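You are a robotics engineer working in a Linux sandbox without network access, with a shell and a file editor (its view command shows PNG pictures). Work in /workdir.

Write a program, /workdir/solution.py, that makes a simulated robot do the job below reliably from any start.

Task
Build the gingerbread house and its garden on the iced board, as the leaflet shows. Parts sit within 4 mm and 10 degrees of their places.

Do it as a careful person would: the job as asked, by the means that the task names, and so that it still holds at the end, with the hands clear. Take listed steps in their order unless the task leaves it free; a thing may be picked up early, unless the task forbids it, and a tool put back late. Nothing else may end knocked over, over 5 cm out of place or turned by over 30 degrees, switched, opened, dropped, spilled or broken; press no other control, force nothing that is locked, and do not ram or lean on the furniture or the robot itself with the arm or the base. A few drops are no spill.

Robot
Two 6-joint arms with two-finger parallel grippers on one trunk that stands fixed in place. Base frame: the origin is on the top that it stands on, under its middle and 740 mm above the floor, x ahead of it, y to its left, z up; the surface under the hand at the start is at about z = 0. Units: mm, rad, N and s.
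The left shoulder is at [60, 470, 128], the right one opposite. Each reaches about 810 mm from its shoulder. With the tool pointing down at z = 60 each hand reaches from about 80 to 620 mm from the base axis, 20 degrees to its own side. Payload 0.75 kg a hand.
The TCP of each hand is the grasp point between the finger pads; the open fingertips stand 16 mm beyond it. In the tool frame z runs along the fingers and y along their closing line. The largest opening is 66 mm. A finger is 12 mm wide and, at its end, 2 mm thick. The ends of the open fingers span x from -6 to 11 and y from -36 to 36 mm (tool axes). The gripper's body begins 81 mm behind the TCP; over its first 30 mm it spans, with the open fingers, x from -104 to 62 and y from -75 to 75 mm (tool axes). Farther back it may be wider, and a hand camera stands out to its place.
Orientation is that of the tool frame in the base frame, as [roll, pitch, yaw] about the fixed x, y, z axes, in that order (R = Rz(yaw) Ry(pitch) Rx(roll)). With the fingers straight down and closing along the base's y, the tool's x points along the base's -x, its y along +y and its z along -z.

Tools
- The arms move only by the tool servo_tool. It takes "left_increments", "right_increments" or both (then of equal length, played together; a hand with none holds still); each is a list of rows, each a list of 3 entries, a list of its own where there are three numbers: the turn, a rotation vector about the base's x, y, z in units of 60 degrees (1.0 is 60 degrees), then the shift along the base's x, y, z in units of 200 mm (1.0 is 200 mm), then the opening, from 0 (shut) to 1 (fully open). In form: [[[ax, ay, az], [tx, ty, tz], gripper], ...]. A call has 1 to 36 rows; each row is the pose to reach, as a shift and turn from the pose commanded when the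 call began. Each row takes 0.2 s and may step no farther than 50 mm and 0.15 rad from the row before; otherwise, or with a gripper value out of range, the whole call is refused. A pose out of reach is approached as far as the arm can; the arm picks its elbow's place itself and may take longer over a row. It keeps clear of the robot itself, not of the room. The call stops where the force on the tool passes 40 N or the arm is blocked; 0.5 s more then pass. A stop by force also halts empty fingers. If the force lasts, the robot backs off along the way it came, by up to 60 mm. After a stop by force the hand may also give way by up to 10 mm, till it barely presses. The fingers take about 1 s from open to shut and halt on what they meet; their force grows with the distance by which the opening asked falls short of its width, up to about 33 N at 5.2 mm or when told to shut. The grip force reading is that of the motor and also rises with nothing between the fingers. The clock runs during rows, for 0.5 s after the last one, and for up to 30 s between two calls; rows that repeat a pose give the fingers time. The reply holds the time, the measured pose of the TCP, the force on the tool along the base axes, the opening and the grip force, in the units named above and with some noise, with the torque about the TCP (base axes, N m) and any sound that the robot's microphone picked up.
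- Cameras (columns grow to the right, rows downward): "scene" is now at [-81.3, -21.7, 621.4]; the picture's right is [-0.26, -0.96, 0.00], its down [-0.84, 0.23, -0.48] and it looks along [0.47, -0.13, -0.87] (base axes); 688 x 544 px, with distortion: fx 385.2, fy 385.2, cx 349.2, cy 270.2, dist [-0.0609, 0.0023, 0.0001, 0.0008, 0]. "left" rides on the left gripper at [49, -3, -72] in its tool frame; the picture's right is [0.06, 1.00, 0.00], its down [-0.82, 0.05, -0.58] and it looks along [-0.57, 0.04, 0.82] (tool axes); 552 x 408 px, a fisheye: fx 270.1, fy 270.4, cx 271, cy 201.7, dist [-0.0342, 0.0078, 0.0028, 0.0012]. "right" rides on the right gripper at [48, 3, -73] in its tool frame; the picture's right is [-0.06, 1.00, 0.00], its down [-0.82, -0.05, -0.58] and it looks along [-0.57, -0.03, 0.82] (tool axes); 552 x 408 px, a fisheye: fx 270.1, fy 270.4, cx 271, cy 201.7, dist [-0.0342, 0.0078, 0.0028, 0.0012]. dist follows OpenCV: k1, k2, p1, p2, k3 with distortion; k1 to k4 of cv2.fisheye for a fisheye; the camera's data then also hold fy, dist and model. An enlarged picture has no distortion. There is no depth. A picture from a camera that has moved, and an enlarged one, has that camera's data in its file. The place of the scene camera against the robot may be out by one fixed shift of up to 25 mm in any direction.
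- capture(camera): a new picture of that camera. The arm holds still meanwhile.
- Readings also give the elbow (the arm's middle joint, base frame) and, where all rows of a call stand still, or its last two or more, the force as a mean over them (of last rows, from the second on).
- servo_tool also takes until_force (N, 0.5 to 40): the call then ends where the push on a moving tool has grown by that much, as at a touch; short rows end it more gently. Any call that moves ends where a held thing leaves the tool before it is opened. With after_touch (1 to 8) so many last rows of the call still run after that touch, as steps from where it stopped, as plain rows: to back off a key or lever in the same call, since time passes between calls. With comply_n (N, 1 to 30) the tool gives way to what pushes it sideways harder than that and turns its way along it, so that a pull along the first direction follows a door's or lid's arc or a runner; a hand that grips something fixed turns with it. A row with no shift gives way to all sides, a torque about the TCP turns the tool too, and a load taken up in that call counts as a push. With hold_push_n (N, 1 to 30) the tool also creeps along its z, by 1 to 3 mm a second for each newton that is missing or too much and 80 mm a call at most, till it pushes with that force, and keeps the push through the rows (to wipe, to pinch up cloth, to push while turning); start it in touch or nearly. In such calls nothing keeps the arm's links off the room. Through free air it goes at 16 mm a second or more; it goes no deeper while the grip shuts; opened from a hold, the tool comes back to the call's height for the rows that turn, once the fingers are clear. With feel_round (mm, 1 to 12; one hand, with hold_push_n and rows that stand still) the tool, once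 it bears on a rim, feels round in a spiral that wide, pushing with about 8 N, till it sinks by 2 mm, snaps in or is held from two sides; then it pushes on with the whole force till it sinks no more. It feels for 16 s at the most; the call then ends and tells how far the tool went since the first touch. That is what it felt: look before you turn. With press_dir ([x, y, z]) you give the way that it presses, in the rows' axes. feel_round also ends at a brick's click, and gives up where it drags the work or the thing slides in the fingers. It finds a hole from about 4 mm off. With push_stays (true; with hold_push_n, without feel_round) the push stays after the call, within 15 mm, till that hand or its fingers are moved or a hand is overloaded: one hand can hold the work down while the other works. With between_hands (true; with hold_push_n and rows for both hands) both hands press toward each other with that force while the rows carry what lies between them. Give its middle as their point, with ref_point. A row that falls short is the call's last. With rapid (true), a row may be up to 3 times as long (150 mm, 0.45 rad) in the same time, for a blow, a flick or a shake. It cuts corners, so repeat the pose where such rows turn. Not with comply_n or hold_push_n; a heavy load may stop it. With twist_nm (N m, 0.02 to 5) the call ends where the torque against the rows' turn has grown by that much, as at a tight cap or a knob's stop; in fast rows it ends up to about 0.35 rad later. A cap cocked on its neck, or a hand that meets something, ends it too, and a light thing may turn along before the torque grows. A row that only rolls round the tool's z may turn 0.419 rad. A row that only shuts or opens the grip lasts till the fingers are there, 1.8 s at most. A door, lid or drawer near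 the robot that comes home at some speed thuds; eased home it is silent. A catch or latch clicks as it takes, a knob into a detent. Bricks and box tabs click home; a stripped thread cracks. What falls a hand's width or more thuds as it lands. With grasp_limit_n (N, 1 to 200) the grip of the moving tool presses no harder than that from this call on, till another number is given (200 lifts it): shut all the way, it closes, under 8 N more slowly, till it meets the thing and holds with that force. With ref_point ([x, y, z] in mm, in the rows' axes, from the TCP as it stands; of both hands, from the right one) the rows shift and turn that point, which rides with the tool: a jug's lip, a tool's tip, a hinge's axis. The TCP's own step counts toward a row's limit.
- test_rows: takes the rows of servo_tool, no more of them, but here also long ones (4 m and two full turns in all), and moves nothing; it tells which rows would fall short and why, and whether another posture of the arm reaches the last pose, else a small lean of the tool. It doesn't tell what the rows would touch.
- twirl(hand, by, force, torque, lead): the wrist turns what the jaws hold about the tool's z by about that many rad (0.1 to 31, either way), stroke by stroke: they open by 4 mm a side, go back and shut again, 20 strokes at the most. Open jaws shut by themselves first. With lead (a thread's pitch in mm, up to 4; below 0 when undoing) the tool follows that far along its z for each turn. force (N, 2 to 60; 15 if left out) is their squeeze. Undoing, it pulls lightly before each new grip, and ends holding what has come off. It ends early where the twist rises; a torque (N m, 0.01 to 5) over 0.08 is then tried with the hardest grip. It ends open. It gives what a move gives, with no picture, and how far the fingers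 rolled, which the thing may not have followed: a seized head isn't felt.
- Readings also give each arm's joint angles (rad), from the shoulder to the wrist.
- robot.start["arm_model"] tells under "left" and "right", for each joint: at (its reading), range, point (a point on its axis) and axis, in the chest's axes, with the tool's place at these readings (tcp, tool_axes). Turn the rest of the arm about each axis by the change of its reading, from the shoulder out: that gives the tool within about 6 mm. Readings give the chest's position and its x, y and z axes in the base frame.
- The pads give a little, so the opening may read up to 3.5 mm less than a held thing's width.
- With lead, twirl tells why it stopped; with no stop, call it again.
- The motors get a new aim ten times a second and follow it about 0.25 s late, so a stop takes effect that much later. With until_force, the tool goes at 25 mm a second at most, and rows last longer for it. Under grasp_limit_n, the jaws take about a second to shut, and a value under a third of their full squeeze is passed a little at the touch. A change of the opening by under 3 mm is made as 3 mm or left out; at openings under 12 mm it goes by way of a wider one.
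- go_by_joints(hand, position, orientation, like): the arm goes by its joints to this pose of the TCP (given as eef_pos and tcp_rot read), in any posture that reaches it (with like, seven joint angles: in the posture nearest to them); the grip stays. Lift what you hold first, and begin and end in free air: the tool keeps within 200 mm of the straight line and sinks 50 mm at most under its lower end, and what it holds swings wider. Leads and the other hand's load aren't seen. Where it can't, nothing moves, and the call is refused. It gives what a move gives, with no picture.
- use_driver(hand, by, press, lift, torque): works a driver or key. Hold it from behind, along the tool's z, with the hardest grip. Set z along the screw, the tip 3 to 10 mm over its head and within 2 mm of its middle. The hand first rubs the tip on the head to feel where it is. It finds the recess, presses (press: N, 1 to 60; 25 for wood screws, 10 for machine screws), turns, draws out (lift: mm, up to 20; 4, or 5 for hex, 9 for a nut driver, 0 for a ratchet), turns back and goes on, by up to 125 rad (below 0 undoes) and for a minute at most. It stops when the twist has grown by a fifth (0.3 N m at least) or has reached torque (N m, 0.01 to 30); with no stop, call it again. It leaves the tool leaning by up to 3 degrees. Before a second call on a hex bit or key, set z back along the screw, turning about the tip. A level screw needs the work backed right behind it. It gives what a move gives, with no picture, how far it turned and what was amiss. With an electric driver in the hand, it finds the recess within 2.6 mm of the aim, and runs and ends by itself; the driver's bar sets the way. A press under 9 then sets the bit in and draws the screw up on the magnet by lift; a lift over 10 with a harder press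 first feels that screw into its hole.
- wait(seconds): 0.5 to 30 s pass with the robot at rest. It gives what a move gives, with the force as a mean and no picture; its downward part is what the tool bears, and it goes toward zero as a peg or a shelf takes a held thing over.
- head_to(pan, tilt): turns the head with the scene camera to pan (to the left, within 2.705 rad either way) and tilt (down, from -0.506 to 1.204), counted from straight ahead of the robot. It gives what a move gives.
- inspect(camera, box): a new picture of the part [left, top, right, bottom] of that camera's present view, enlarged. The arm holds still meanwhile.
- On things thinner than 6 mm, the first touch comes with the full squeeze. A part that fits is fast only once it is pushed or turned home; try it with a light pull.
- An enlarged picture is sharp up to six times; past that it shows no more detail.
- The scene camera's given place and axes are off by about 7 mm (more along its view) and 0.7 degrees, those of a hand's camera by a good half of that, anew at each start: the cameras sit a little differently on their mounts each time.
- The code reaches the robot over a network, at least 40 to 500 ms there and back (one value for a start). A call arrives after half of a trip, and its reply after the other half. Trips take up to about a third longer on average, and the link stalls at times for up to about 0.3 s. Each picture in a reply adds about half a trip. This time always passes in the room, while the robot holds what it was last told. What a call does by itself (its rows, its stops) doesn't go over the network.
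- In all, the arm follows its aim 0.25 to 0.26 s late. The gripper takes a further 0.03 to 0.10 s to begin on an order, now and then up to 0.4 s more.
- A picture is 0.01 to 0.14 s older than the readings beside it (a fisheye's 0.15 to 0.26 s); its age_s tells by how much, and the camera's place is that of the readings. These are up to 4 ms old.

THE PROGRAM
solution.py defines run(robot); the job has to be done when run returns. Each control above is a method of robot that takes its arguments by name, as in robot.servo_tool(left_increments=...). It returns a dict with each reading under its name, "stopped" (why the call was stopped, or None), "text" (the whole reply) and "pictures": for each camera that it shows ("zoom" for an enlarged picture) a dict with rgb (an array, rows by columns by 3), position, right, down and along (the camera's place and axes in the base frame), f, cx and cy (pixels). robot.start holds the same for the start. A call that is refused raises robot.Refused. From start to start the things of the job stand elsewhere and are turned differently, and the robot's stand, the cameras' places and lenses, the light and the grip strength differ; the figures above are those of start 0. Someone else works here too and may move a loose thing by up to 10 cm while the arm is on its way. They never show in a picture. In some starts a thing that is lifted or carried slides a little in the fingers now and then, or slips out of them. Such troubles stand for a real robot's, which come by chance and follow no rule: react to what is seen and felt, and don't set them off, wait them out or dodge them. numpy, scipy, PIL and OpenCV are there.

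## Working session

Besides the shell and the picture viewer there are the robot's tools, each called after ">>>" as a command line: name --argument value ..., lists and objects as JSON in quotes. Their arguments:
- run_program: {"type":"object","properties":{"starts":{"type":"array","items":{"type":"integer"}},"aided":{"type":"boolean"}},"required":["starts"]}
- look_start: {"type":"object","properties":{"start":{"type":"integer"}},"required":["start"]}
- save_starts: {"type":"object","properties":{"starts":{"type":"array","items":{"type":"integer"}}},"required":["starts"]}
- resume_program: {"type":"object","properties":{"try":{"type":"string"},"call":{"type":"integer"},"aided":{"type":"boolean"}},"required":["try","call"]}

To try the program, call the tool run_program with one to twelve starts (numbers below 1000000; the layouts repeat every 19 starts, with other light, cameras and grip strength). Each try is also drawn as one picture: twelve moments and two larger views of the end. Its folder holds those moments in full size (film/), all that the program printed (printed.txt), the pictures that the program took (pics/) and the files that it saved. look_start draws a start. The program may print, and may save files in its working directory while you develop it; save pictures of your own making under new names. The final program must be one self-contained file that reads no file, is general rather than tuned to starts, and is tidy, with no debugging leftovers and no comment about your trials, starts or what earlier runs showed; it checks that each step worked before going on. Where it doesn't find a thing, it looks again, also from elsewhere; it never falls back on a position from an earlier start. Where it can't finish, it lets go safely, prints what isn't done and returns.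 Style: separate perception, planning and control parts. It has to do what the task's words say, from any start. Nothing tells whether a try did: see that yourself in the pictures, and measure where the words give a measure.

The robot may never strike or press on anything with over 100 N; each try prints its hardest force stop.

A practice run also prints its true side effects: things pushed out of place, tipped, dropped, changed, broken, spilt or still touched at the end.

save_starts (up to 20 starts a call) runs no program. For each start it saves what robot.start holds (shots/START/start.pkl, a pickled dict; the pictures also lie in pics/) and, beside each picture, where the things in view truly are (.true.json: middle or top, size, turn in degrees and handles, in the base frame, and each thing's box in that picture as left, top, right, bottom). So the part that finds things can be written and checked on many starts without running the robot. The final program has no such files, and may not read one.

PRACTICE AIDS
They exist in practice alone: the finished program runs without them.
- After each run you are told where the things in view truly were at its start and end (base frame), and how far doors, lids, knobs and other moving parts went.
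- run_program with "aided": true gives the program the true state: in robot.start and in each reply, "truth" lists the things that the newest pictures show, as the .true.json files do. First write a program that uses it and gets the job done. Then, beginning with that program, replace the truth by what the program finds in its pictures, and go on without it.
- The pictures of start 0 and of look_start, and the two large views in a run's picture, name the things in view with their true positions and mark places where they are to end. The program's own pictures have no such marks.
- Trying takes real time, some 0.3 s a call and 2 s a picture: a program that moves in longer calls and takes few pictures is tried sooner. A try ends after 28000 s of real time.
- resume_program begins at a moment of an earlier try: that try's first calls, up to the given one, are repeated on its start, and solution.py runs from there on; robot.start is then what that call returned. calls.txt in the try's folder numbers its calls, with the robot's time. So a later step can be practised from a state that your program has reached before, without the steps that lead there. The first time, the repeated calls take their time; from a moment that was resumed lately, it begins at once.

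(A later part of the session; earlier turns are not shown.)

```bash
cd /workdir && ls && wc -l src/*.py && cat src/00_head.py src/10_shapes.py
```

```text
build.sh
dev
lg.sh
mont.py
pics
runs
shots
show.py
solution.py
src
start0
v
  134 src/00_head.py
  224 src/10_shapes.py
  140 src/20_kinematics.py
  295 src/30_vision.py
  312 src/35_search.py
  308 src/40_planning.py
   38 src/55_eye.py
  159 src/60_control.py
  289 src/70_job.py
 1899 total
"""Build the gingerbread house and its garden on the iced board.

The file has five parts: geometry and shapes, perception, planning, control, and the job itself.
Lengths are in mm and angles in rad. A pose is a 4 x 4 matrix, and a twist is a shift followed by a turn.
"""
import contextlib
import functools
import itertools
from collections import namedtuple

import cv2
import numpy as np
from scipy.linalg import block_diag
from scipy.spatial import ConvexHull
from scipy.spatial.transform import Rotation


# ======================================================================================================================
# Geometry
# ======================================================================================================================

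DEG = np.pi / 180
UP = np.array([0.0, 0.0, 1.0])


def shift(x=0.0, y=0.0, z=0.0):
    pose = np.eye(4)
    pose[:3, 3] = x, y, z
    return pose


def turn(x=0.0, y=0.0, z=0.0):
    """The pose of a rotation vector."""
    pose = np.eye(4)
    pose[:3, :3] = cv2.Rodrigues(np.array([x, y, z], float))[0]
    return pose


def from_twist(twist):
    return shift(*twist[:3]) @ turn(*twist[3:])


def to_twist(pose):
    return np.r_[pose[:3, 3], Rotation.from_matrix(pose[:3, :3]).as_rotvec()]


def inverse(pose):
    result = np.eye(4)
    result[:3, :3] = pose[:3, :3].T
    result[:3, 3] = -pose[:3, :3].T @ pose[:3, 3]
    return result


def between(start, end):
    """The twist, in the axes of start, that leads to end."""
    return to_twist(inverse(start) @ end)


def blend(start, end, share):
    return start @ from_twist(share * between(start, end))


def apply(pose, points):
    return np.asarray(points) @ pose[:3, :3].T + pose[:3, 3]


def unit(vectors):
    return vectors / np.maximum(np.linalg.norm(vectors, axis=-1, keepdims=True), 1e-9)


def yaw_of(pose):
    return np.arctan2(pose[1, 0], pose[0, 0])


def spread(shifts, turns):
    """The covariance of a twist from its standard deviations in mm and degrees."""
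    return np.diag(np.r_[np.broadcast_to(shifts, 3), np.broadcast_to(turns, 3) * DEG] ** 2)


def carry_twist(pose):
    """The matrix that re-expresses a twist of a frame as one of the frame at the given pose in it."""
    back = pose[:3, :3].T
    return np.block([[back, -back @ np.cross(np.eye(3), pose[:3, 3])], [np.zeros((3, 3)), back]])


class Shape:
    """A rigid thing as a union of coloured convex solids, each given by the points that span it."""

    def __init__(self, solids, trim=()):
        solids, self.bulk = [*solids, *trim], len(solids)
        self.points = np.concatenate([points for points, _ in solids])
        self.colours = np.array([colour for _, colour in solids])
        self.centres = np.array([points.mean(0) for points, _ in solids])
        self.radii = np.array([np.linalg.norm(points - points.mean(0), axis=1).max() for points, _ in solids])
        self.planes, edges, first = [], [], 0
        for index, (points, _) in enumerate(solids):
            hull = ConvexHull(points)
            self.planes.append(np.unique(hull.equations.round(4), axis=0))
            for face, corner in itertools.product(range(len(hull.simplices)), range(3)):
                other = hull.neighbors[face, corner]
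                if other > face and hull.equations[face, :3] @ hull.equations[other, :3] < 0.9999:
                    a, b = np.delete(hull.simplices[face], corner)
                    cuts = int(np.linalg.norm(points[a] - points[b]) / 8) + 1
                    edges += [(index, first + a, first + b, k / cuts, (k + 1) / cuts,
                               *hull.equations[face], *hull.equations[other]) for k in range(cuts)]
            first += len(points)
        edges = np.array(edges)
        self.edge_solid, self.edge_points = edges[:, 0].astype(int), edges[:, 1:3].astype(int)
        self.edge_span, self.edge_faces = edges[:, 3:5], edges[:, 5:].reshape(-1, 2, 4)
        self.low, self.high = self.points.min(0), self.points.max(0)
        self.centre, self.radius = (self.low + self.high) / 2, np.linalg.norm(self.high - self.low) / 2

    def along_edges(self, edges, shares):
        a, b = self.points[self.edge_points[edges, 0]], self.points[self.edge_points[edges, 1]]
        return a + (b - a) * shares[:, None]

    def cast(self, eye, rays, trim=True):
        """The distance along each unit ray to the first solid that it meets, and that solid's colour."""
        depths, colours = np.full(len(rays), np.inf), np.full(len(rays), -1)
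        offsets = self.centres - eye
        near = (offsets ** 2).sum(1)[:, None] - np.maximum(offsets @ rays.T, 0) ** 2 < self.radii[:, None] ** 2
        for index in np.flatnonzero(near.any(1)[:None if trim else self.bulk]):
            chosen, planes = np.flatnonzero(near[index]), self.planes[index]
            slopes = rays[chosen] @ planes[:, :3].T + 1e-12
            crossings = -(planes[:, :3] @ eye + planes[:, 3]) / slopes
            enter = np.where(slopes < 0, crossings, -np.inf).max(1)
            leave = np.where(slopes > 0, crossings, np.inf).min(1)
            hit = (enter < leave) & (enter > 0) & (enter < depths[chosen])
            depths[chosen[hit]], colours[chosen[hit]] = enter[hit], self.colours[index]
        return depths, colours

    def clearance(self, points):
        """How far each point lies outside the solids, the trim left out."""
        return np.min([(points @ planes[:, :3].T + planes[:, 3]).max(1) for planes in self.planes[:self.bulk]], axis=0)


# ======================================================================================================================
# Shapes of the things. Each stands on its origin, with x along its width, y to its back and z up.
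# ======================================================================================================================

WHITE, BLUE, BROWN, WOOD, RED, YELLOW, GREEN, BLACK, CRIMSON, MARBLE = range(10)
THICKNESS = 6.0
SIDES = (-1, 1)


def box(xs, ys, zs, colour):
    return np.array(list(itertools.product(xs, ys, zs)), float), colour


def rounded_box(xs, ys, zs, radius, colour):
    middle = np.mean([xs, ys, zs], axis=1)
    half = np.maximum(np.ptp([xs, ys, zs], axis=1) / 2 - radius, 0.01)
    corner = unit(np.array([[2, 0, 0], [0, 2, 0], [0, 0, 2], [1, 1, 0], [1, 0, 1], [0, 1, 1], [1, 1, 1]], float))
    signs = np.array(list(itertools.product(SIDES, repeat=3)))
    return (middle + signs[:, None] * (half + radius * corner)).reshape(-1, 3), colour


def turned(profile, colour):
    """A solid of revolution from (radius, z) pairs."""
    angles = np.arange(20) * np.pi / 10
    return np.array([(r * np.cos(a), r * np.sin(a), z) for r, z in profile for a in angles]), colour


def slab(outline, colour, ys):
    return np.array([(x, y, z) for x, z in outline for y in ys], float), colour


def mirror(outline):
    return [(-x, z) for x, z in outline]


def biscuit(middles=(), pairs=()):
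    """An upright biscuit from the right halves of convex outlines on its middle line and from paired outlines."""
    outlines = [half + mirror(half) for half in middles] + list(pairs) + [mirror(outline) for outline in pairs]
    return [slab(outline, BROWN, np.multiply(SIDES, THICKNESS / 2)) for outline in outlines]


def stroke(start, end, width):
    start, end = np.array(start, float), np.array(end, float)
    across = unit(end - start)[::-1] * (-width / 2, width / 2)
    return [start + across, end + across, end - across, start - across]


def icing(outlines, colour=WHITE):
    """Icing on both faces of an upright biscuit, mirrored where it lies beside the middle line."""
    outlines = [*outlines, *(mirror(outline) for outline in outlines if min(x for x, _ in outline) > -3)]
    return [slab(outline, colour, side * (THICKNESS / 2 + np.array([0, 0.8])))
            for outline in outlines for side in SIDES]


def square(x, z, size):
    return [(x + i * size / 2, z + j * size / 2) for i, j in itertools.product(SIDES, SIDES)]


def ring(x, y, z, radius, tube):
    angles, section = np.arange(17) * np.pi / 8, np.arange(8) * np.pi / 4
    radii = radius + tube * np.cos(section)
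    loops = [np.c_[x + radii * np.cos(a), y + radii * np.sin(a), z + tube * np.sin(section)] for a in angles]
    return [(np.r_[a, b], WHITE) for a, b in zip(loops, loops[1:])]


def board_layout():
    """The middles of the seats on the board."""
    return dict(top=13.3, house=50.0, wall=43.5, gable=43.5, tree=(101.0, 50.0), man=(-88.0, -42.0),
                fence=(88.0, -94.0), snowman=(88.0, -42.0), path=(26.0, -26.0, 33.0))


def board_solids():
    seats = board_layout()
    top, house, wall, gable = (seats[name] for name in ("top", "house", "wall", "gable"))
    width, beside = 6.3, 7.2

    def bead(x, y, length, lengthwise):
        half = np.array([length, width])[::1 if lengthwise else -1] / 2
        return rounded_box((x - half[0], x + half[0]), (y - half[1], y + half[1]), (top - 0.7, top + 8.7), 2.5, WHITE)

    def socket(x, y, length):
        return [solid for side in SIDES for solid in (bead(x, y + side * beside, length, True),
                                                      bead(x + side * (length / 2 + 2.9), y, 16.4, False))]

    beads = socket(*seats["man"], 38.5)
    rings = ring(*seats["snowman"], top + 2.2, 16.2, 2.5)
    for side in SIDES:
        beads += socket(side * seats["tree"][0], seats["tree"][1], 26.5)
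        beads += socket(side * seats["fence"][0], seats["fence"][1], 60.4)
        for end in SIDES:
            beads += [bead(side * 33.6, house + end * (gable + beside), 37.0, True),
                      bead(side * 25.6, house + end * (gable - beside), 21.0, True),
                      bead(side * 54.2, house + end * gable, 11.8, False),
                      bead(side * wall + end * beside, house, 59.9, False)]
        x, y, pitch = seats["path"]
        for row in range(3):
            rings += ring(side * x, y - row * pitch, top + 2.2, 12.7, 2.6)
    glaze = box(np.multiply(SIDES, 129.0), np.multiply(SIDES, 112.0), (top - 1, top), BLUE)
    return [rounded_box((-132, 132), (-115, 115), (0.7, top - 0.8), 1.4, CRIMSON), glaze, *beads], rings


def gable_solids(door):
    apex, foot, shoulder, eave, notch = (0, 103.8), (49.9, 0), (49.9, 34.4), (67.7, 43.8), (64.5, 49.4)
    hook = [eave, (73.8, 51.0), (69.3, 54.3), notch]
    lines = [stroke((0, 96.8), (57.6, 48.2), 1.5)]
    if not door:
        return (biscuit([[foot, shoulder], [shoulder, eave, notch, apex]], [hook]),
                icing(lines + [square(20.1, 32.1, 19.8)]))
    half, spring = 13.1, 38.6
    arch = [(np.cos(a), np.sin(a)) for a in np.arange(4) * np.pi / 6]
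    inner = [(half * c, spring + half * s) for c, s in arch]
    piping = [((half + 3.4) * c, spring + (half + 2.3) * s) for c, s in arch]
    slope = [(x, apex[1] + (notch[1] - apex[1]) * x / notch[0]) for x, _ in inner]
    pairs = [hook, [(half, 0), foot, shoulder, inner[0]], [inner[0], shoulder, eave, notch, slope[0]]]
    pairs += [inner[k:k + 2] + slope[k:k + 2] for k in range(3)]
    lines += [stroke(a, b, 1.8) for a, b in zip([(piping[0][0], 10.9)] + piping, piping)]
    return biscuit(pairs=pairs), icing(lines + [square(0, 72.5, 17.6)])


def wall_solids():
    half = 38.3
    return biscuit([[(half, 0), (half, 59.6)]]), icing([square(17.0, 30.3, 19.6)])


def tree_solids():
    trunk, low, middle, high = 12.0, 14.3, 34.3, 54.4
    tiers = [[(trunk, 0), (trunk, low)], [(24.6, low), (10.7, middle)], [(19.7, middle), (8.8, high)],
             [(13.7, high), (0, 79.6)]]
    garlands = [((0, 18.1), (18.0, 21.1)), ((0, 26.2), (10.9, 29.1)), ((0, 38.2), (13.9, 41.1)),
                ((0, 46.2), (7.9, 49.1)), ((0, 58.2), (8.9, 61.1))]
    return biscuit(tiers), icing([stroke(a, b, 1.3) for a, b in garlands], GREEN)


def man_solids():
    waist, chest, arm, reach, head = (11.0, 27.5), 47.7, 41.0, 19.0, 57.0
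    quarter = [(np.cos(a), np.sin(a)) for a in np.arange(-3, 4) * np.pi / 6]
    middles = [[(0, 17.0), waist, (waist[0], chest)], [(reach + 5.5 * c, arm + 5.2 * s) for c, s in quarter],
               [(11.5 * c, head + 11.6 * s) for c, s in quarter]]
    leg = [(3.1, 0), (17.9, 0), waist, (0, 18.3)]
    return biscuit(middles, [leg]), icing([stroke((19.1, arm - 3.9), (19.0, arm + 4.0), 1.9)])


def fence_solids():
    half, rail, shoulder, top, pitch, width = 28.9, 18.9, 31.6, 36.9, 16.0, 4.9
    xs = (pitch / 2, pitch * 3 / 2)
    pickets = [[(x - width, rail), (x + width, rail), (x + width, shoulder), (x, top), (x - width, shoulder)]
               for x in xs]
    lines = [stroke((x, 11.9), (x, 31.9), 1.9) for x in xs] + [stroke((0, 16.0), (27.0, 16.0), 1.6)]
    return biscuit([[(half, 0), (half, rail)]], pickets), icing(lines)


def roof_solids():
    thick = 5.4
    knob = turned([(8.9, thick), (9.0, 15.6), (8.6, 17.1), (5.0, 20.0)], RED)
    lattice, pitch, across, along = [], 22.0, 31.0, 55.1
    for side, row in itertools.product(SIDES, range(-3, 4)):
        xs = max(-across, -along - row * pitch), min(across, along - row * pitch)
        line = stroke(*[(side * x, x + row * pitch) for x in xs], 1.7)
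        lattice.append((np.array([(x, y, thick + z) for x, y in line for z in (0, 0.8)]), WHITE))
    return [box(np.multiply(SIDES, 40.9), np.multiply(SIDES, 58.9), (0, thick), BROWN), knob], lattice


def chimney_solids():
    half, deep, notch, top = 15.7, 10.9, 11.3, 34.5
    leg = [(half, 0), (half, top), (0, top), (0, notch)]
    cap = rounded_box(np.multiply(SIDES, 16.8), np.multiply(SIDES, 11.9), (top, 40.0), 2, WHITE)
    return [slab(leg, BROWN, (-deep, deep)), slab(mirror(leg), BROWN, (-deep, deep)), cap], []


def snowman_solids():
    neck, brim = 21.0, 36.0
    return [turned([(10.0, 0), (12.5, 3.1), (12.5, 15.4), (9.0, neck)], WHITE),
            turned([(10.2, neck), (10.4, 24.1)], RED), turned([(9.1, neck), (10.5, brim)], WHITE),
            turned([(10.4, brim), (10.5, 38.4)], BLACK), turned([(6.2, brim), (6.5, 47.2)], BLACK)], []


def gumdrop_solids(colour):
    return [turned([(8.9, 0), (8.6, 9.4), (7.9, 11.7), (6.5, 14.9), (3.0, 16.6)], colour)], []


def rack_layout():
    """The height of a rack's grooves, and their spacing."""
    return 9.2, 42.0


def rack_solids(grooves):
    floor, pitch = rack_layout()
    xs = np.multiply(SIDES, 54.7 if grooves == 4 else 33.8)
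    ys = (np.arange(grooves) - (grooves - 1) / 2) * pitch
    base = box(xs, (ys[0] - 13.7, ys[-1] + 13.3), (0, floor), WOOD)
    return [base] + [box(xs, (y + side * 4.9, y + side * 12.1), (floor, 19.0), WOOD) for y in ys for side in SIDES], []


def finger_solids(side):
    """A finger in the tool's axes, with its pad on the plane y = 0."""
    sections = [(16, -1.8, 8.1, 0, 1.7), (-45, -24.1, 20.1, 6.1, 28.6)]
    return [(np.array([(x, side * y, z) for z, *sizes in sections for x in sizes[:2] for y in sizes[2:]]), BLACK)], []


def hand_boxes():
    """The gripper behind its fingers, in the tool's axes: rail, wrist, and the two cameras."""
    return [((-30, 30), (-75, 75), (-105, -81)), ((-36, 36), (-38, 38), (-235, -105)),
            ((-104, -30), (-22, 22), (-135, -81)), ((30, 62), (-20, 20), (-100, -66))]


def hand_solids():
    knuckles = (-30, 30), (-42, 42), (-81, -45)
    return [box(*sizes, BLACK) for sizes in [knuckles, *hand_boxes()]], []


def column_solids(radius, height):
    return [turned([(radius, 0), (radius, height)], BLACK)], []


SHAPES = {name: Shape(*solids) for name, solids in {
    "board": board_solids(), "house rack": rack_solids(4), "garden rack": rack_solids(5),
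    "window gable": gable_solids(False), "door gable": gable_solids(True), "wall": wall_solids(),
    "tree": tree_solids(), "man": man_solids(), "fence": fence_solids(), "roof": roof_solids(),
    "chimney": chimney_solids(), "snowman": snowman_solids(), "red gumdrop": gumdrop_solids(RED),
    "yellow gumdrop": gumdrop_solids(YELLOW), "green gumdrop": gumdrop_solids(GREEN),
    "finger -1": finger_solids(-1), "finger 1": finger_solids(1), "hand": hand_solids(),
    "pedestal": column_solids(115, 175), "mast": column_solids(45, 600)}.items()}
```

```bash
cd /workdir && cat src/20_kinematics.py src/30_vision.py
```

```text
# ======================================================================================================================
# The arm's kinematics. Joints: waist, shoulder, elbow, forearm roll, wrist pitch, wrist roll.
# ======================================================================================================================

UPPER_ARM, FOREARM, TOOL = np.array([59.55, 0.0, 300.0]), 300.0, 199.85
JOINT_LOW = np.array([-1.33, -1.7, 0.50, -2.9, 0.25, -2.95])
JOINT_HIGH = np.array([1.13, 1.15, 3.0, 2.9, 2.1, 2.95])
TOOL_DOWN = turn(y=np.pi)


def about(axis, angles):
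    """Rotation matrices about y (axis 1) or z (axis 2)."""
    i, j = (axis + 1) % 3, (axis + 2) % 3
    matrices = np.zeros((*np.shape(angles), 3, 3))
    matrices[..., axis, axis] = 1
    matrices[..., i, i] = matrices[..., j, j] = np.cos(angles)
    matrices[..., j, i] = np.sin(angles)
    matrices[..., i, j] = -np.sin(angles)
    return matrices


class Linkage:
    """The nominal arm. Its methods take one set of joint angles or one pose, or an array of them."""

    def __init__(self, shoulder):
        self.shoulder, self.low, self.high = np.array(shoulder, float), JOINT_LOW.copy(), JOINT_HIGH.copy()
        if self.shoulder[1] < 0:
            self.low[0], self.high[0] = -JOINT_HIGH[0], -JOINT_LOW[0]

    def room(self, joints):
        """How far the joint that is nearest to a limit is from it; below zero the pose is out of reach."""
        return np.minimum(joints - self.low, self.high - joints).min(-1)

    def links(self, joints):
        """The joints' axes, the elbow, the wrist and the tool's pose."""
        waist = about(2, joints[..., 0])
        upper = waist @ about(1, joints[..., 1])
        fore = upper @ about(1, joints[..., 2])
        rolled = fore @ about(2, joints[..., 3])
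        tool = np.zeros((*joints.shape[:-1], 4, 4))
        tool[..., :3, :3] = rolled @ about(1, joints[..., 4]) @ about(2, joints[..., 5])
        elbow = self.shoulder + upper @ UPPER_ARM
        wrist = elbow + FOREARM * fore[..., 2]
        tool[..., :3, 3], tool[..., 3, 3] = wrist + TOOL * tool[..., :3, 2], 1
        axes = np.stack([waist[..., 2], upper[..., 1], fore[..., 1], fore[..., 2], rolled[..., 1], tool[..., :3, 2]], -2)
        return axes, elbow, wrist, tool

    def tool(self, joints):
        return self.links(joints)[3]

    def jacobian(self, joints):
        """The tool's twist, in its own axes, for each joint's turn."""
        axes, elbow, wrist, tool = self.links(joints)
        levers = tool[:3, 3] - np.array([self.shoulder, self.shoulder, elbow, wrist, wrist, wrist])
        return np.c_[np.cross(axes, levers) @ tool[:3, :3], axes @ tool[:3, :3]].T

    def loads(self, joints):
        """The weight that each joint bears, as a share of the most that it can come to."""
        axes, elbow, wrist, tool = self.links(joints)
        hand = 0.85 * (70 * tool[..., :3, 2] - 8 * tool[..., :3, 0])
        fore = hand + 1.275 * (wrist - elbow)
        whole = fore + 2.23 * (elbow - self.shoulder)
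        moments = np.stack([whole, whole, fore, hand, hand, hand], -2)
        return (moments[..., 0] * axes[..., 1] - moments[..., 1] * axes[..., 0]) / [1, 1100, 440, 60, 60, 60]

    def joints(self, tool):
        """The joint angles for a tool pose, with the elbow up and the wrist pitched forward."""
        reach = tool[..., :3, 3] - TOOL * tool[..., :3, 2] - self.shoulder
        upper, lean = np.linalg.norm(UPPER_ARM), np.arctan2(UPPER_ARM[0], UPPER_ARM[2])
        bend = np.arccos(np.clip(((reach ** 2).sum(-1) - upper ** 2 - FOREARM ** 2) / (2 * upper * FOREARM), -1, 1))
        waist = np.arctan2(reach[..., 1], reach[..., 0])
        shoulder = (np.arctan2(np.hypot(reach[..., 0], reach[..., 1]), reach[..., 2]) - lean
                    - np.arctan2(FOREARM * np.sin(bend), upper + FOREARM * np.cos(bend)))
        rest = about(1, -shoulder - bend - lean) @ about(2, -waist) @ tool[..., :3, :3]
        return np.stack([waist, shoulder, bend + lean, np.arctan2(rest[..., 1, 2], rest[..., 0, 2]),
                         np.arccos(np.clip(rest[..., 2, 2], -1, 1)), np.arctan2(rest[..., 2, 1], -rest[..., 2, 0])], -1)

    def raised(self, joints, heights):
        """The joint angles with the tool higher by each height, drawn in or tilted where the joints' limits ask it."""
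        tool, farthest = self.tool(joints), 590.0
        reach = tool[:3, 3] - TOOL * tool[:3, 2] - self.shoulder
        outward = np.hypot(*reach[:2])
        possible = np.sqrt(np.maximum(max(farthest, np.linalg.norm(reach)) ** 2 - (reach[2] + heights) ** 2, 0))
        steps = np.c_[np.outer(np.minimum(possible / outward - 1, 0), reach[:2]), heights]
        raised = self.joints(np.array([shift(*step) for step in steps]) @ tool)
        raised[:, 5] = np.unwrap(raised[:, 5])
        return np.clip(raised, np.minimum(self.low + 0.02, joints), np.maximum(self.high - 0.02, joints))


class ArmModel:
    """Where the tool truly is at given readings: the nominal arm, with errors that are learnt from pictures.

    The errors are the joints' offsets, their sag under load, and a twist of the arm's foot about the shoulder.
    """

    DOUBTS = np.r_[[2.5 * DEG] * 6, [0.4 * DEG] * 5, 1.2 * DEG, 30, 30, 2, 0.6 * DEG, 0.6 * DEG, 3 * DEG]
    SIGHTING_NOISE = spread(0.3, 0.12)

    def __init__(self, shoulder):
        self.linkage, self.sightings = Linkage(shoulder), []
        self.errors, self.covariance = np.zeros(18), np.diag(self.DOUBTS ** 2)

    @property
    def foot(self):
        return shift(*self.linkage.shoulder) @ from_twist(self.errors[12:]) @ shift(*-self.linkage.shoulder)

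    def bend(self, joints):
        return self.errors[:6] + self.errors[6:12] * self.linkage.loads(joints)

    def tool(self, joints):
        return self.foot @ self.linkage.tool(joints + self.bend(joints))

    def joints(self, tool):
        bent = self.linkage.joints(inverse(self.foot) @ tool)
        return bent - self.bend(bent)

    def slopes(self, joints):
        jacobian = self.linkage.jacobian(joints + self.bend(joints))
        reach = shift(*-self.linkage.shoulder) @ self.linkage.tool(joints)
        return np.c_[jacobian, jacobian * self.linkage.loads(joints), carry_twist(reach)]

    def doubt(self, joints):
        slopes = self.slopes(joints)
        return slopes @ self.covariance @ slopes.T + self.SIGHTING_NOISE

    def learn(self, joints, tool, doubt):
        """Take in that the tool was seen at this pose. Gives the sighting's misfit in standard deviations."""
        self.sightings.append((joints, tool, np.linalg.inv(doubt + self.SIGHTING_NOISE)))
        for _ in range(4):
            weight = np.diag(self.DOUBTS ** -2)
            pull = -weight @ self.errors
            for joints, tool, sureness in self.sightings:
                slopes, error = self.slopes(joints), between(self.tool(joints), tool)
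                weight = weight + slopes.T @ sureness @ slopes
                pull = pull + slopes.T @ sureness @ error
            self.covariance = np.linalg.inv(weight)
            self.errors = self.errors + self.covariance @ pull
        return np.sqrt(error @ sureness @ error / 6)


# ======================================================================================================================
# Perception: fitting the shapes to the edges in pictures
# ======================================================================================================================

# The look of each colour: log(red / green), log(blue / green) and darkness.
LOOKS = np.array([[0, 0, 0], [-0.16, 0.10, 0], [0.50, -0.56, 0], [0.20, -0.33, 0], [1.12, 0.09, 0],
                  [0.17, -1.44, 0], [-0.78, -0.55, 0], [0, 0.03, 0.6], [0.75, 0.13, 0], [0, 0, 0]], np.float32)
LOOK_SLACK = np.array([0.2, 0.13, 0.27, 0.2, 0.45, 0.5, 0.42, 0.25, 0.42, 0.2], np.float32)


class Frame:
    """A pose relative to a parent frame, with the covariance of its error and the shape that rides on it."""

    def __init__(self, pose, doubt=None, shape=None, parent=None):
        self.pose, self.doubt, self.shape, self.parent = pose, doubt, shape, parent

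    @property
    def world(self):
        return self.pose if self.parent is None else self.parent.world @ self.pose

    def rides_on(self, frame):
        return self is frame or (self.parent is not None and self.parent.rides_on(frame))

    def attach(self, parent):
        self.pose, self.parent = self.world if parent is None else inverse(parent.world) @ self.world, parent


def chroma(rgb):
    logs = np.log(rgb.astype(np.float32) + 6)
    return logs[..., ::2] - logs[..., 1:2]


def colour_cast(rgb):
    """The chroma of the pale, nearly grey things that fill most of a wide picture."""
    tints = chroma(rgb)
    return np.median(tints[(rgb.max(2) > 90) & (np.abs(tints).max(2) < 0.3)], axis=0)


class View:
    """An undistorted picture and the frame of the camera that took it. The camera doesn't see its own mount."""

    def __init__(self, picture, camera, cast, mount=None):
        self.camera, self.mount = camera, mount
        self.f, self.middle = picture["f"], np.array([picture["cx"], picture["cy"]])
        self.rgb = picture["rgb"].astype(np.float32)
        self.size = np.array(self.rgb.shape[1::-1])
        smooth = cv2.GaussianBlur(self.rgb, (0, 0), 0.7)
        tints, value = chroma(smooth) - cast, smooth.max(2)
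        pale = np.clip(1.8 - np.linalg.norm(tints, axis=2) / 0.25, 0, 1)
        dark = np.clip((0.52 - value / max(np.percentile(value, 92), 130)) / 0.2, 0, 1) * pale
        self.looks = np.dstack([tints, dark * LOOKS[BLACK, 2], np.log(value + 6)]).astype(np.float32)

    def project(self, points):
        """The pixels and depths of points of the world."""
        local = apply(inverse(self.camera.world), points)
        return self.middle + self.f * local[..., :2] / np.maximum(local[..., 2:], 1), local[..., 2]

    def rays(self, pixels):
        flat = (np.asarray(pixels, float) - self.middle) / self.f
        return unit(np.concatenate([flat, np.ones_like(flat[..., :1])], -1)) @ self.camera.world[:3, :3].T

    def on_level(self, pixels, height):
        eye, rays = self.camera.world[:3, 3], self.rays(pixels)
        return eye + rays * (height - eye[2]) / np.minimum(rays[..., 2:], -1e-3)

    def holds(self, pixels, margin=4):
        return ((pixels > margin) & (pixels < self.size - 1 - margin)).all(-1)

    def likeness(self, colour):
        return likeness(self.looks, colour)


def likeness(looks, colours):
    return np.exp(-(((looks[..., :3] - LOOKS[colours]) ** 2).sum(-1) / LOOK_SLACK[colours] ** 2) ** 2 / 2)


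def pick_up(image, pixels):
    """The image's values at pixels given as rows by columns by 2."""
    return cv2.remap(image, pixels.astype(np.float32), None, cv2.INTER_LINEAR, borderMode=cv2.BORDER_REPLICATE)


Outline = namedtuple("Outline", "view body edges shares points normals inside outside")


def first_hits(view, pixels, bodies):
    """The depth and colour of what the model shows at these pixels."""
    eye, rays = view.camera.world[:3, 3], view.rays(pixels)
    depths, colours = np.full(len(rays), np.inf), np.full(len(rays), MARBLE)
    for body in bodies:
        back = inverse(body.world)
        own_eye, own_rays = apply(back, eye), rays @ back[:3, :3].T
        offset = body.shape.centre - own_eye
        near = np.flatnonzero(offset @ offset - np.maximum(own_rays @ offset, 0) ** 2 < body.shape.radius ** 2)
        if len(near) and body is not view.mount:
            depth, colour = body.shape.cast(own_eye, own_rays[near])
            closer = depth < depths[near]
            depths[near[closer]], colours[near[closer]] = depth[closer], colour[closer]
    return depths, colours


def silhouette(view, body, spacing):
    """Evenly spaced points on the silhouettes of a body's solids, with their outward normals in the picture."""
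    shape, pose, camera = body.shape, body.world, view.camera.world
    eye = apply(inverse(pose), camera[:3, 3])
    facing = shape.edge_faces @ np.r_[eye, 1]
    edges = np.flatnonzero(facing[:, 0] * facing[:, 1] < 0)
    ends = np.stack([shape.along_edges(edges, shape.edge_span[edges, k]) for k in (0, 1)], 1)
    pixels, depths = view.project(apply(pose, ends))
    lengths = np.linalg.norm(pixels[:, 0] - pixels[:, 1], axis=1) * ((depths > 15).all(1) & view.holds(pixels).any(1))
    totals = np.cumsum(lengths)
    marks = np.arange(spacing / 2, lengths.sum(), spacing)
    chosen = np.minimum(np.searchsorted(totals, marks), len(edges) - 1)
    edges, ends, part = edges[chosen], ends[chosen], (totals[chosen] - marks) / lengths[chosen]
    shares = shape.edge_span[edges, 0] * part + shape.edge_span[edges, 1] * (1 - part)
    planes = np.cross(ends[:, 0] - eye, ends[:, 1] - eye)
    planes *= np.sign(((eye - shape.centres[shape.edge_solid[edges]]) * planes).sum(1))[:, None]
    normals = unit(planes @ (camera[:3, :3].T @ pose[:3, :3])[:2].T)
    return Outline(view, body, edges, shares, shape.along_edges(edges, shares), normals,
                   shape.colours[shape.edge_solid[edges]], np.full(len(edges), MARBLE))


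def narrow(outline, chosen):
    return Outline(outline.view, outline.body, *(values[chosen] for values in outline[2:]))


def outlines(view, targets, bodies, most=260):
    """For each target, the points of its outline that should show as a change of colour in the view."""
    found = []
    for body in targets:
        outline = silhouette(view, body, 4.0)
        if len(outline.edges) > 4 * most:
            outline = silhouette(view, body, len(outline.edges) / most)
        points = apply(body.world, outline.points)
        pixels = view.project(points)[0]
        ranges = np.linalg.norm(points - view.camera.world[:3, 3], axis=1)
        probes = pixels + np.array([-1.0, 1.0, 2.5, -2.5])[:, None, None] * outline.normals
        depths, colours = (values.reshape(4, -1) for values in first_hits(view, probes.reshape(-1, 2), bodies))
        slack = 2 + 12 * ranges / view.f
        shows = (view.holds(pixels) & (colours[0] == outline.inside) & (colours[1] != outline.inside)
                 & (colours[1] == colours[2]) & (colours[0] == colours[3]) & (depths[1] > ranges - slack)
                 & (colours[1] != BLACK))
        found.append(narrow(outline._replace(outside=colours[1]), shows))
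    return found


def edge_scores(outline, inner, outer):
    """How well the looks on the two sides of candidate places match the outline's colours, from 0 to 1."""
    inside, outside = outline.inside[:, None], outline.outside[:, None]
    contrast = LOOKS[inside] - LOOKS[outside]
    change = inner - outer
    step = np.where(contrast.any(-1), (change[..., :3] * contrast).sum(-1) / ((contrast ** 2).sum(-1) + 1e-9),
                    change[..., 3] / 0.3).clip(0, 1.2)
    hidden = np.where((inside == BLACK) | (outside == BLACK), 0, np.maximum(inner[..., 2], outer[..., 2]))
    backdrop = np.maximum(likeness(outer, outside), 0.6 * (outside == MARBLE))
    return step * likeness(inner, inside) * backdrop * (1 - hidden / LOOKS[BLACK, 2])


def find_edges(outline, reach):
    """Search along each normal. Gives the pixels of the edges and how sure each is."""
    view, count = outline.view, len(outline.edges)
    pixels = view.project(apply(outline.body.world, outline.points))[0]
    steps = np.arange(-reach - 2, reach + 3)
    looks = pick_up(view.looks, pixels[:, None] + steps[:, None] * outline.normals[:, None])
    scores = edge_scores(outline, looks[:, :-4], looks[:, 4:])
    best = (scores * (1 - 0.35 * (steps[2:-2] / reach) ** 2)).argmax(1)
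    sureness, offsets = scores[np.arange(count), best], steps[2:-2][best].astype(float)
    faint = np.isin(outline.inside, (WHITE, BLUE)) & np.isin(outline.outside, (WHITE, BLUE))
    for _ in range(2):
        across = offsets[:, None] + np.linspace(-2, 2, 9)
        rgb = pick_up(view.rgb, pixels[:, None] + across[..., None] * outline.normals[:, None])
        rgb[faint] *= 100 / (rgb[faint].mean(-1, keepdims=True) + 1)
        change = rgb[:, :1] - rgb[:, -1:]
        share = np.clip(((rgb - rgb[:, -1:]) * change).sum(-1) / ((change ** 2).sum(-1) + 1), 0, 1)
        offsets += (share.sum(1) - 0.5) / 2 - 2
    found = pixels + offsets[:, None] * outline.normals
    return found, np.where((sureness > 0.25) & view.holds(found), np.minimum(sureness / 0.6, 1), 0)


def misfit(outline, found, free):
    """The distances in pixels from the outline to the found edges, and their slopes by the free frames' twists."""
    view = outline.view
    points = apply(outline.body.world, outline.points)
    pixels, depths = view.project(points)
    pull = np.c_[view.f * outline.normals, -((pixels - view.middle) * outline.normals).sum(1)] / depths[:, None]
    pull = pull @ view.camera.world[:3, :3].T
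    slopes = np.zeros((len(points), 6 * len(free)))
    for index, frame in enumerate(free):
        sign = outline.body.rides_on(frame) - view.camera.rides_on(frame)
        if sign:
            pose = frame.world
            slopes[:, 6 * index:6 * index + 6] = sign * np.c_[pull @ pose[:3, :3],
                                                              np.cross(points - pose[:3, 3], pull) @ pose[:3, :3]]
    return ((found - pixels) * outline.normals).sum(1), slopes


class Fit:
    """Moves the free frames so that the targets' outlines meet the edges in the views.

    sights pairs each view with its targets, and bodies lists all that can hide them or lie behind them.
    The frames' poses and doubts at the outset are the prior. Each outline may seem a little swollen or shrunk.
    """

    EDGE_NOISE, SWELLING = 1.5, 0.8

    def __init__(self, free, sights, bodies):
        self.free, self.sights, self.bodies = free, sights, bodies
        self.priors = [(frame.pose, frame.doubt) for frame in free]
        self.weight, self.matches = None, []

    def outlines(self):
        found = [outline for view, targets in self.sights for outline in outlines(view, targets, self.bodies)]
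        return [outline for outline in found if len(outline.edges)]

    def departure(self):
        return np.concatenate([between(pose, frame.pose) for frame, (pose, _) in zip(self.free, self.priors)])

    def step(self, matches, scale):
        self.weight = np.linalg.inv(block_diag(*(frame.doubt for frame in self.free)))
        pull = -self.weight @ self.departure()
        for outline, found, sureness in matches:
            errors, slopes = misfit(outline, found, self.free)
            weights = sureness / (1 + (errors / scale) ** 2) ** 2 / max(self.EDGE_NOISE, scale) ** 2
            weighted = (slopes - weights @ slopes / (weights.sum() + self.SWELLING ** -2)) * weights[:, None]
            self.weight += weighted.T @ slopes
            pull += weighted.T @ errors
        for frame, twist in zip(self.free, np.linalg.solve(self.weight, pull).reshape(-1, 6)):
            frame.pose = frame.pose @ from_twist(twist)

    def scan(self, pivot, spans):
        """Move the first free frame to the best match on a grid of twists of the pivot, within three given spans."""
        frame, axes = self.free[0], np.flatnonzero(spans)
        shares = np.stack(np.meshgrid(*(np.linspace(-1, 1, count) for count in (19, 19, 11)), indexing="ij"), -1)
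        twists = shares @ (np.eye(6) * spans * np.repeat([1, DEG], 3))[axes]
        turns = Rotation.from_rotvec(twists[..., 3:].reshape(-1, 3)).as_matrix().reshape(*shares.shape, 3)
        totals = np.zeros(shares.shape[:3])
        for outline in self.outlines():
            stride = len(outline.edges) // 130 + 1
            outline, view = narrow(outline, slice(None, None, stride)), outline.view
            points = apply(inverse(pivot) @ outline.body.world, outline.points) @ turns.swapaxes(-1, -2)
            pixels = view.project(apply(pivot, points + twists[..., None, :3]))[0]
            gap = max(np.abs((np.diff(pixels, axis=axis) * outline.normals).sum(-1)).mean() for axis in range(3))
            pixels, across = pixels.reshape(totals.size, -1, 2).swapaxes(0, 1), max(gap, 2) * outline.normals[:, None]
            scores = edge_scores(outline, pick_up(view.looks, pixels - across), pick_up(view.looks, pixels + across))
            totals += stride * scores.sum(0).reshape(totals.shape)
        best = twists.reshape(-1, 6)[(totals * (1 - 0.05 * (shares ** 2).sum(-1))).argmax()]
        motion = pivot @ from_twist(best) @ inverse(pivot)
        motion = inverse(motion) if self.sights[0][0].camera.rides_on(frame) else motion
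        frame.pose = frame.pose @ inverse(frame.world) @ motion @ frame.world
        carry = carry_twist(inverse(pivot) @ frame.world)
        frame.doubt = frame.doubt + carry @ spread(spans[:3], spans[3:]) @ carry.T / 4
        return self

    def seek(self, pivot, spans):
        """Fit from where the frames are and from the best of a scan; the scan's result has to be clearly better."""
        results = []
        for lead in (0, 1):
            self.undo()
            (self.scan(pivot, spans) if lead else self).refine()
            met = sum(self.support(target, view)[0] for view, targets in self.sights for target in targets)
            poses = [frame.pose for frame in self.free]
            results.append((met - lead * (4 + 0.03 * met), poses, self.weight, self.matches))
        LOG("    seek", [round(result[0]) for result in results])
        _, poses, self.weight, self.matches = max(results, key=lambda result: result[0])
        for frame, pose in zip(self.free, poses):
            frame.pose = pose
        return self

    def refine(self, reaches=(12, 8, 5, 3)):
        for reach in reaches:
            found = self.outlines()
            for _ in range(2):
                self.matches = [(outline, *find_edges(outline, reach)) for outline in found]
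                for scale in (reach, reach / 2):
                    self.step(self.matches, scale)
        return self

    def support(self, body, view=None):
        """How many of a body's outline points met an edge, and how many were looked for."""
        met = sought = 0
        for outline, found, sureness in self.matches:
            if outline.body is body and view in (None, outline.view):
                met += int(((np.abs(misfit(outline, found, [])[0]) < 1.5) & (sureness > 0)).sum())
                sought += len(found)
        return met, sought

    def accept(self):
        covariance = np.linalg.inv(self.weight)
        for index, frame in enumerate(self.free):
            frame.doubt = covariance[6 * index:6 * index + 6, 6 * index:6 * index + 6]

    def undo(self):
        for frame, (pose, doubt) in zip(self.free, self.priors):
            frame.pose, frame.doubt = pose, doubt
```

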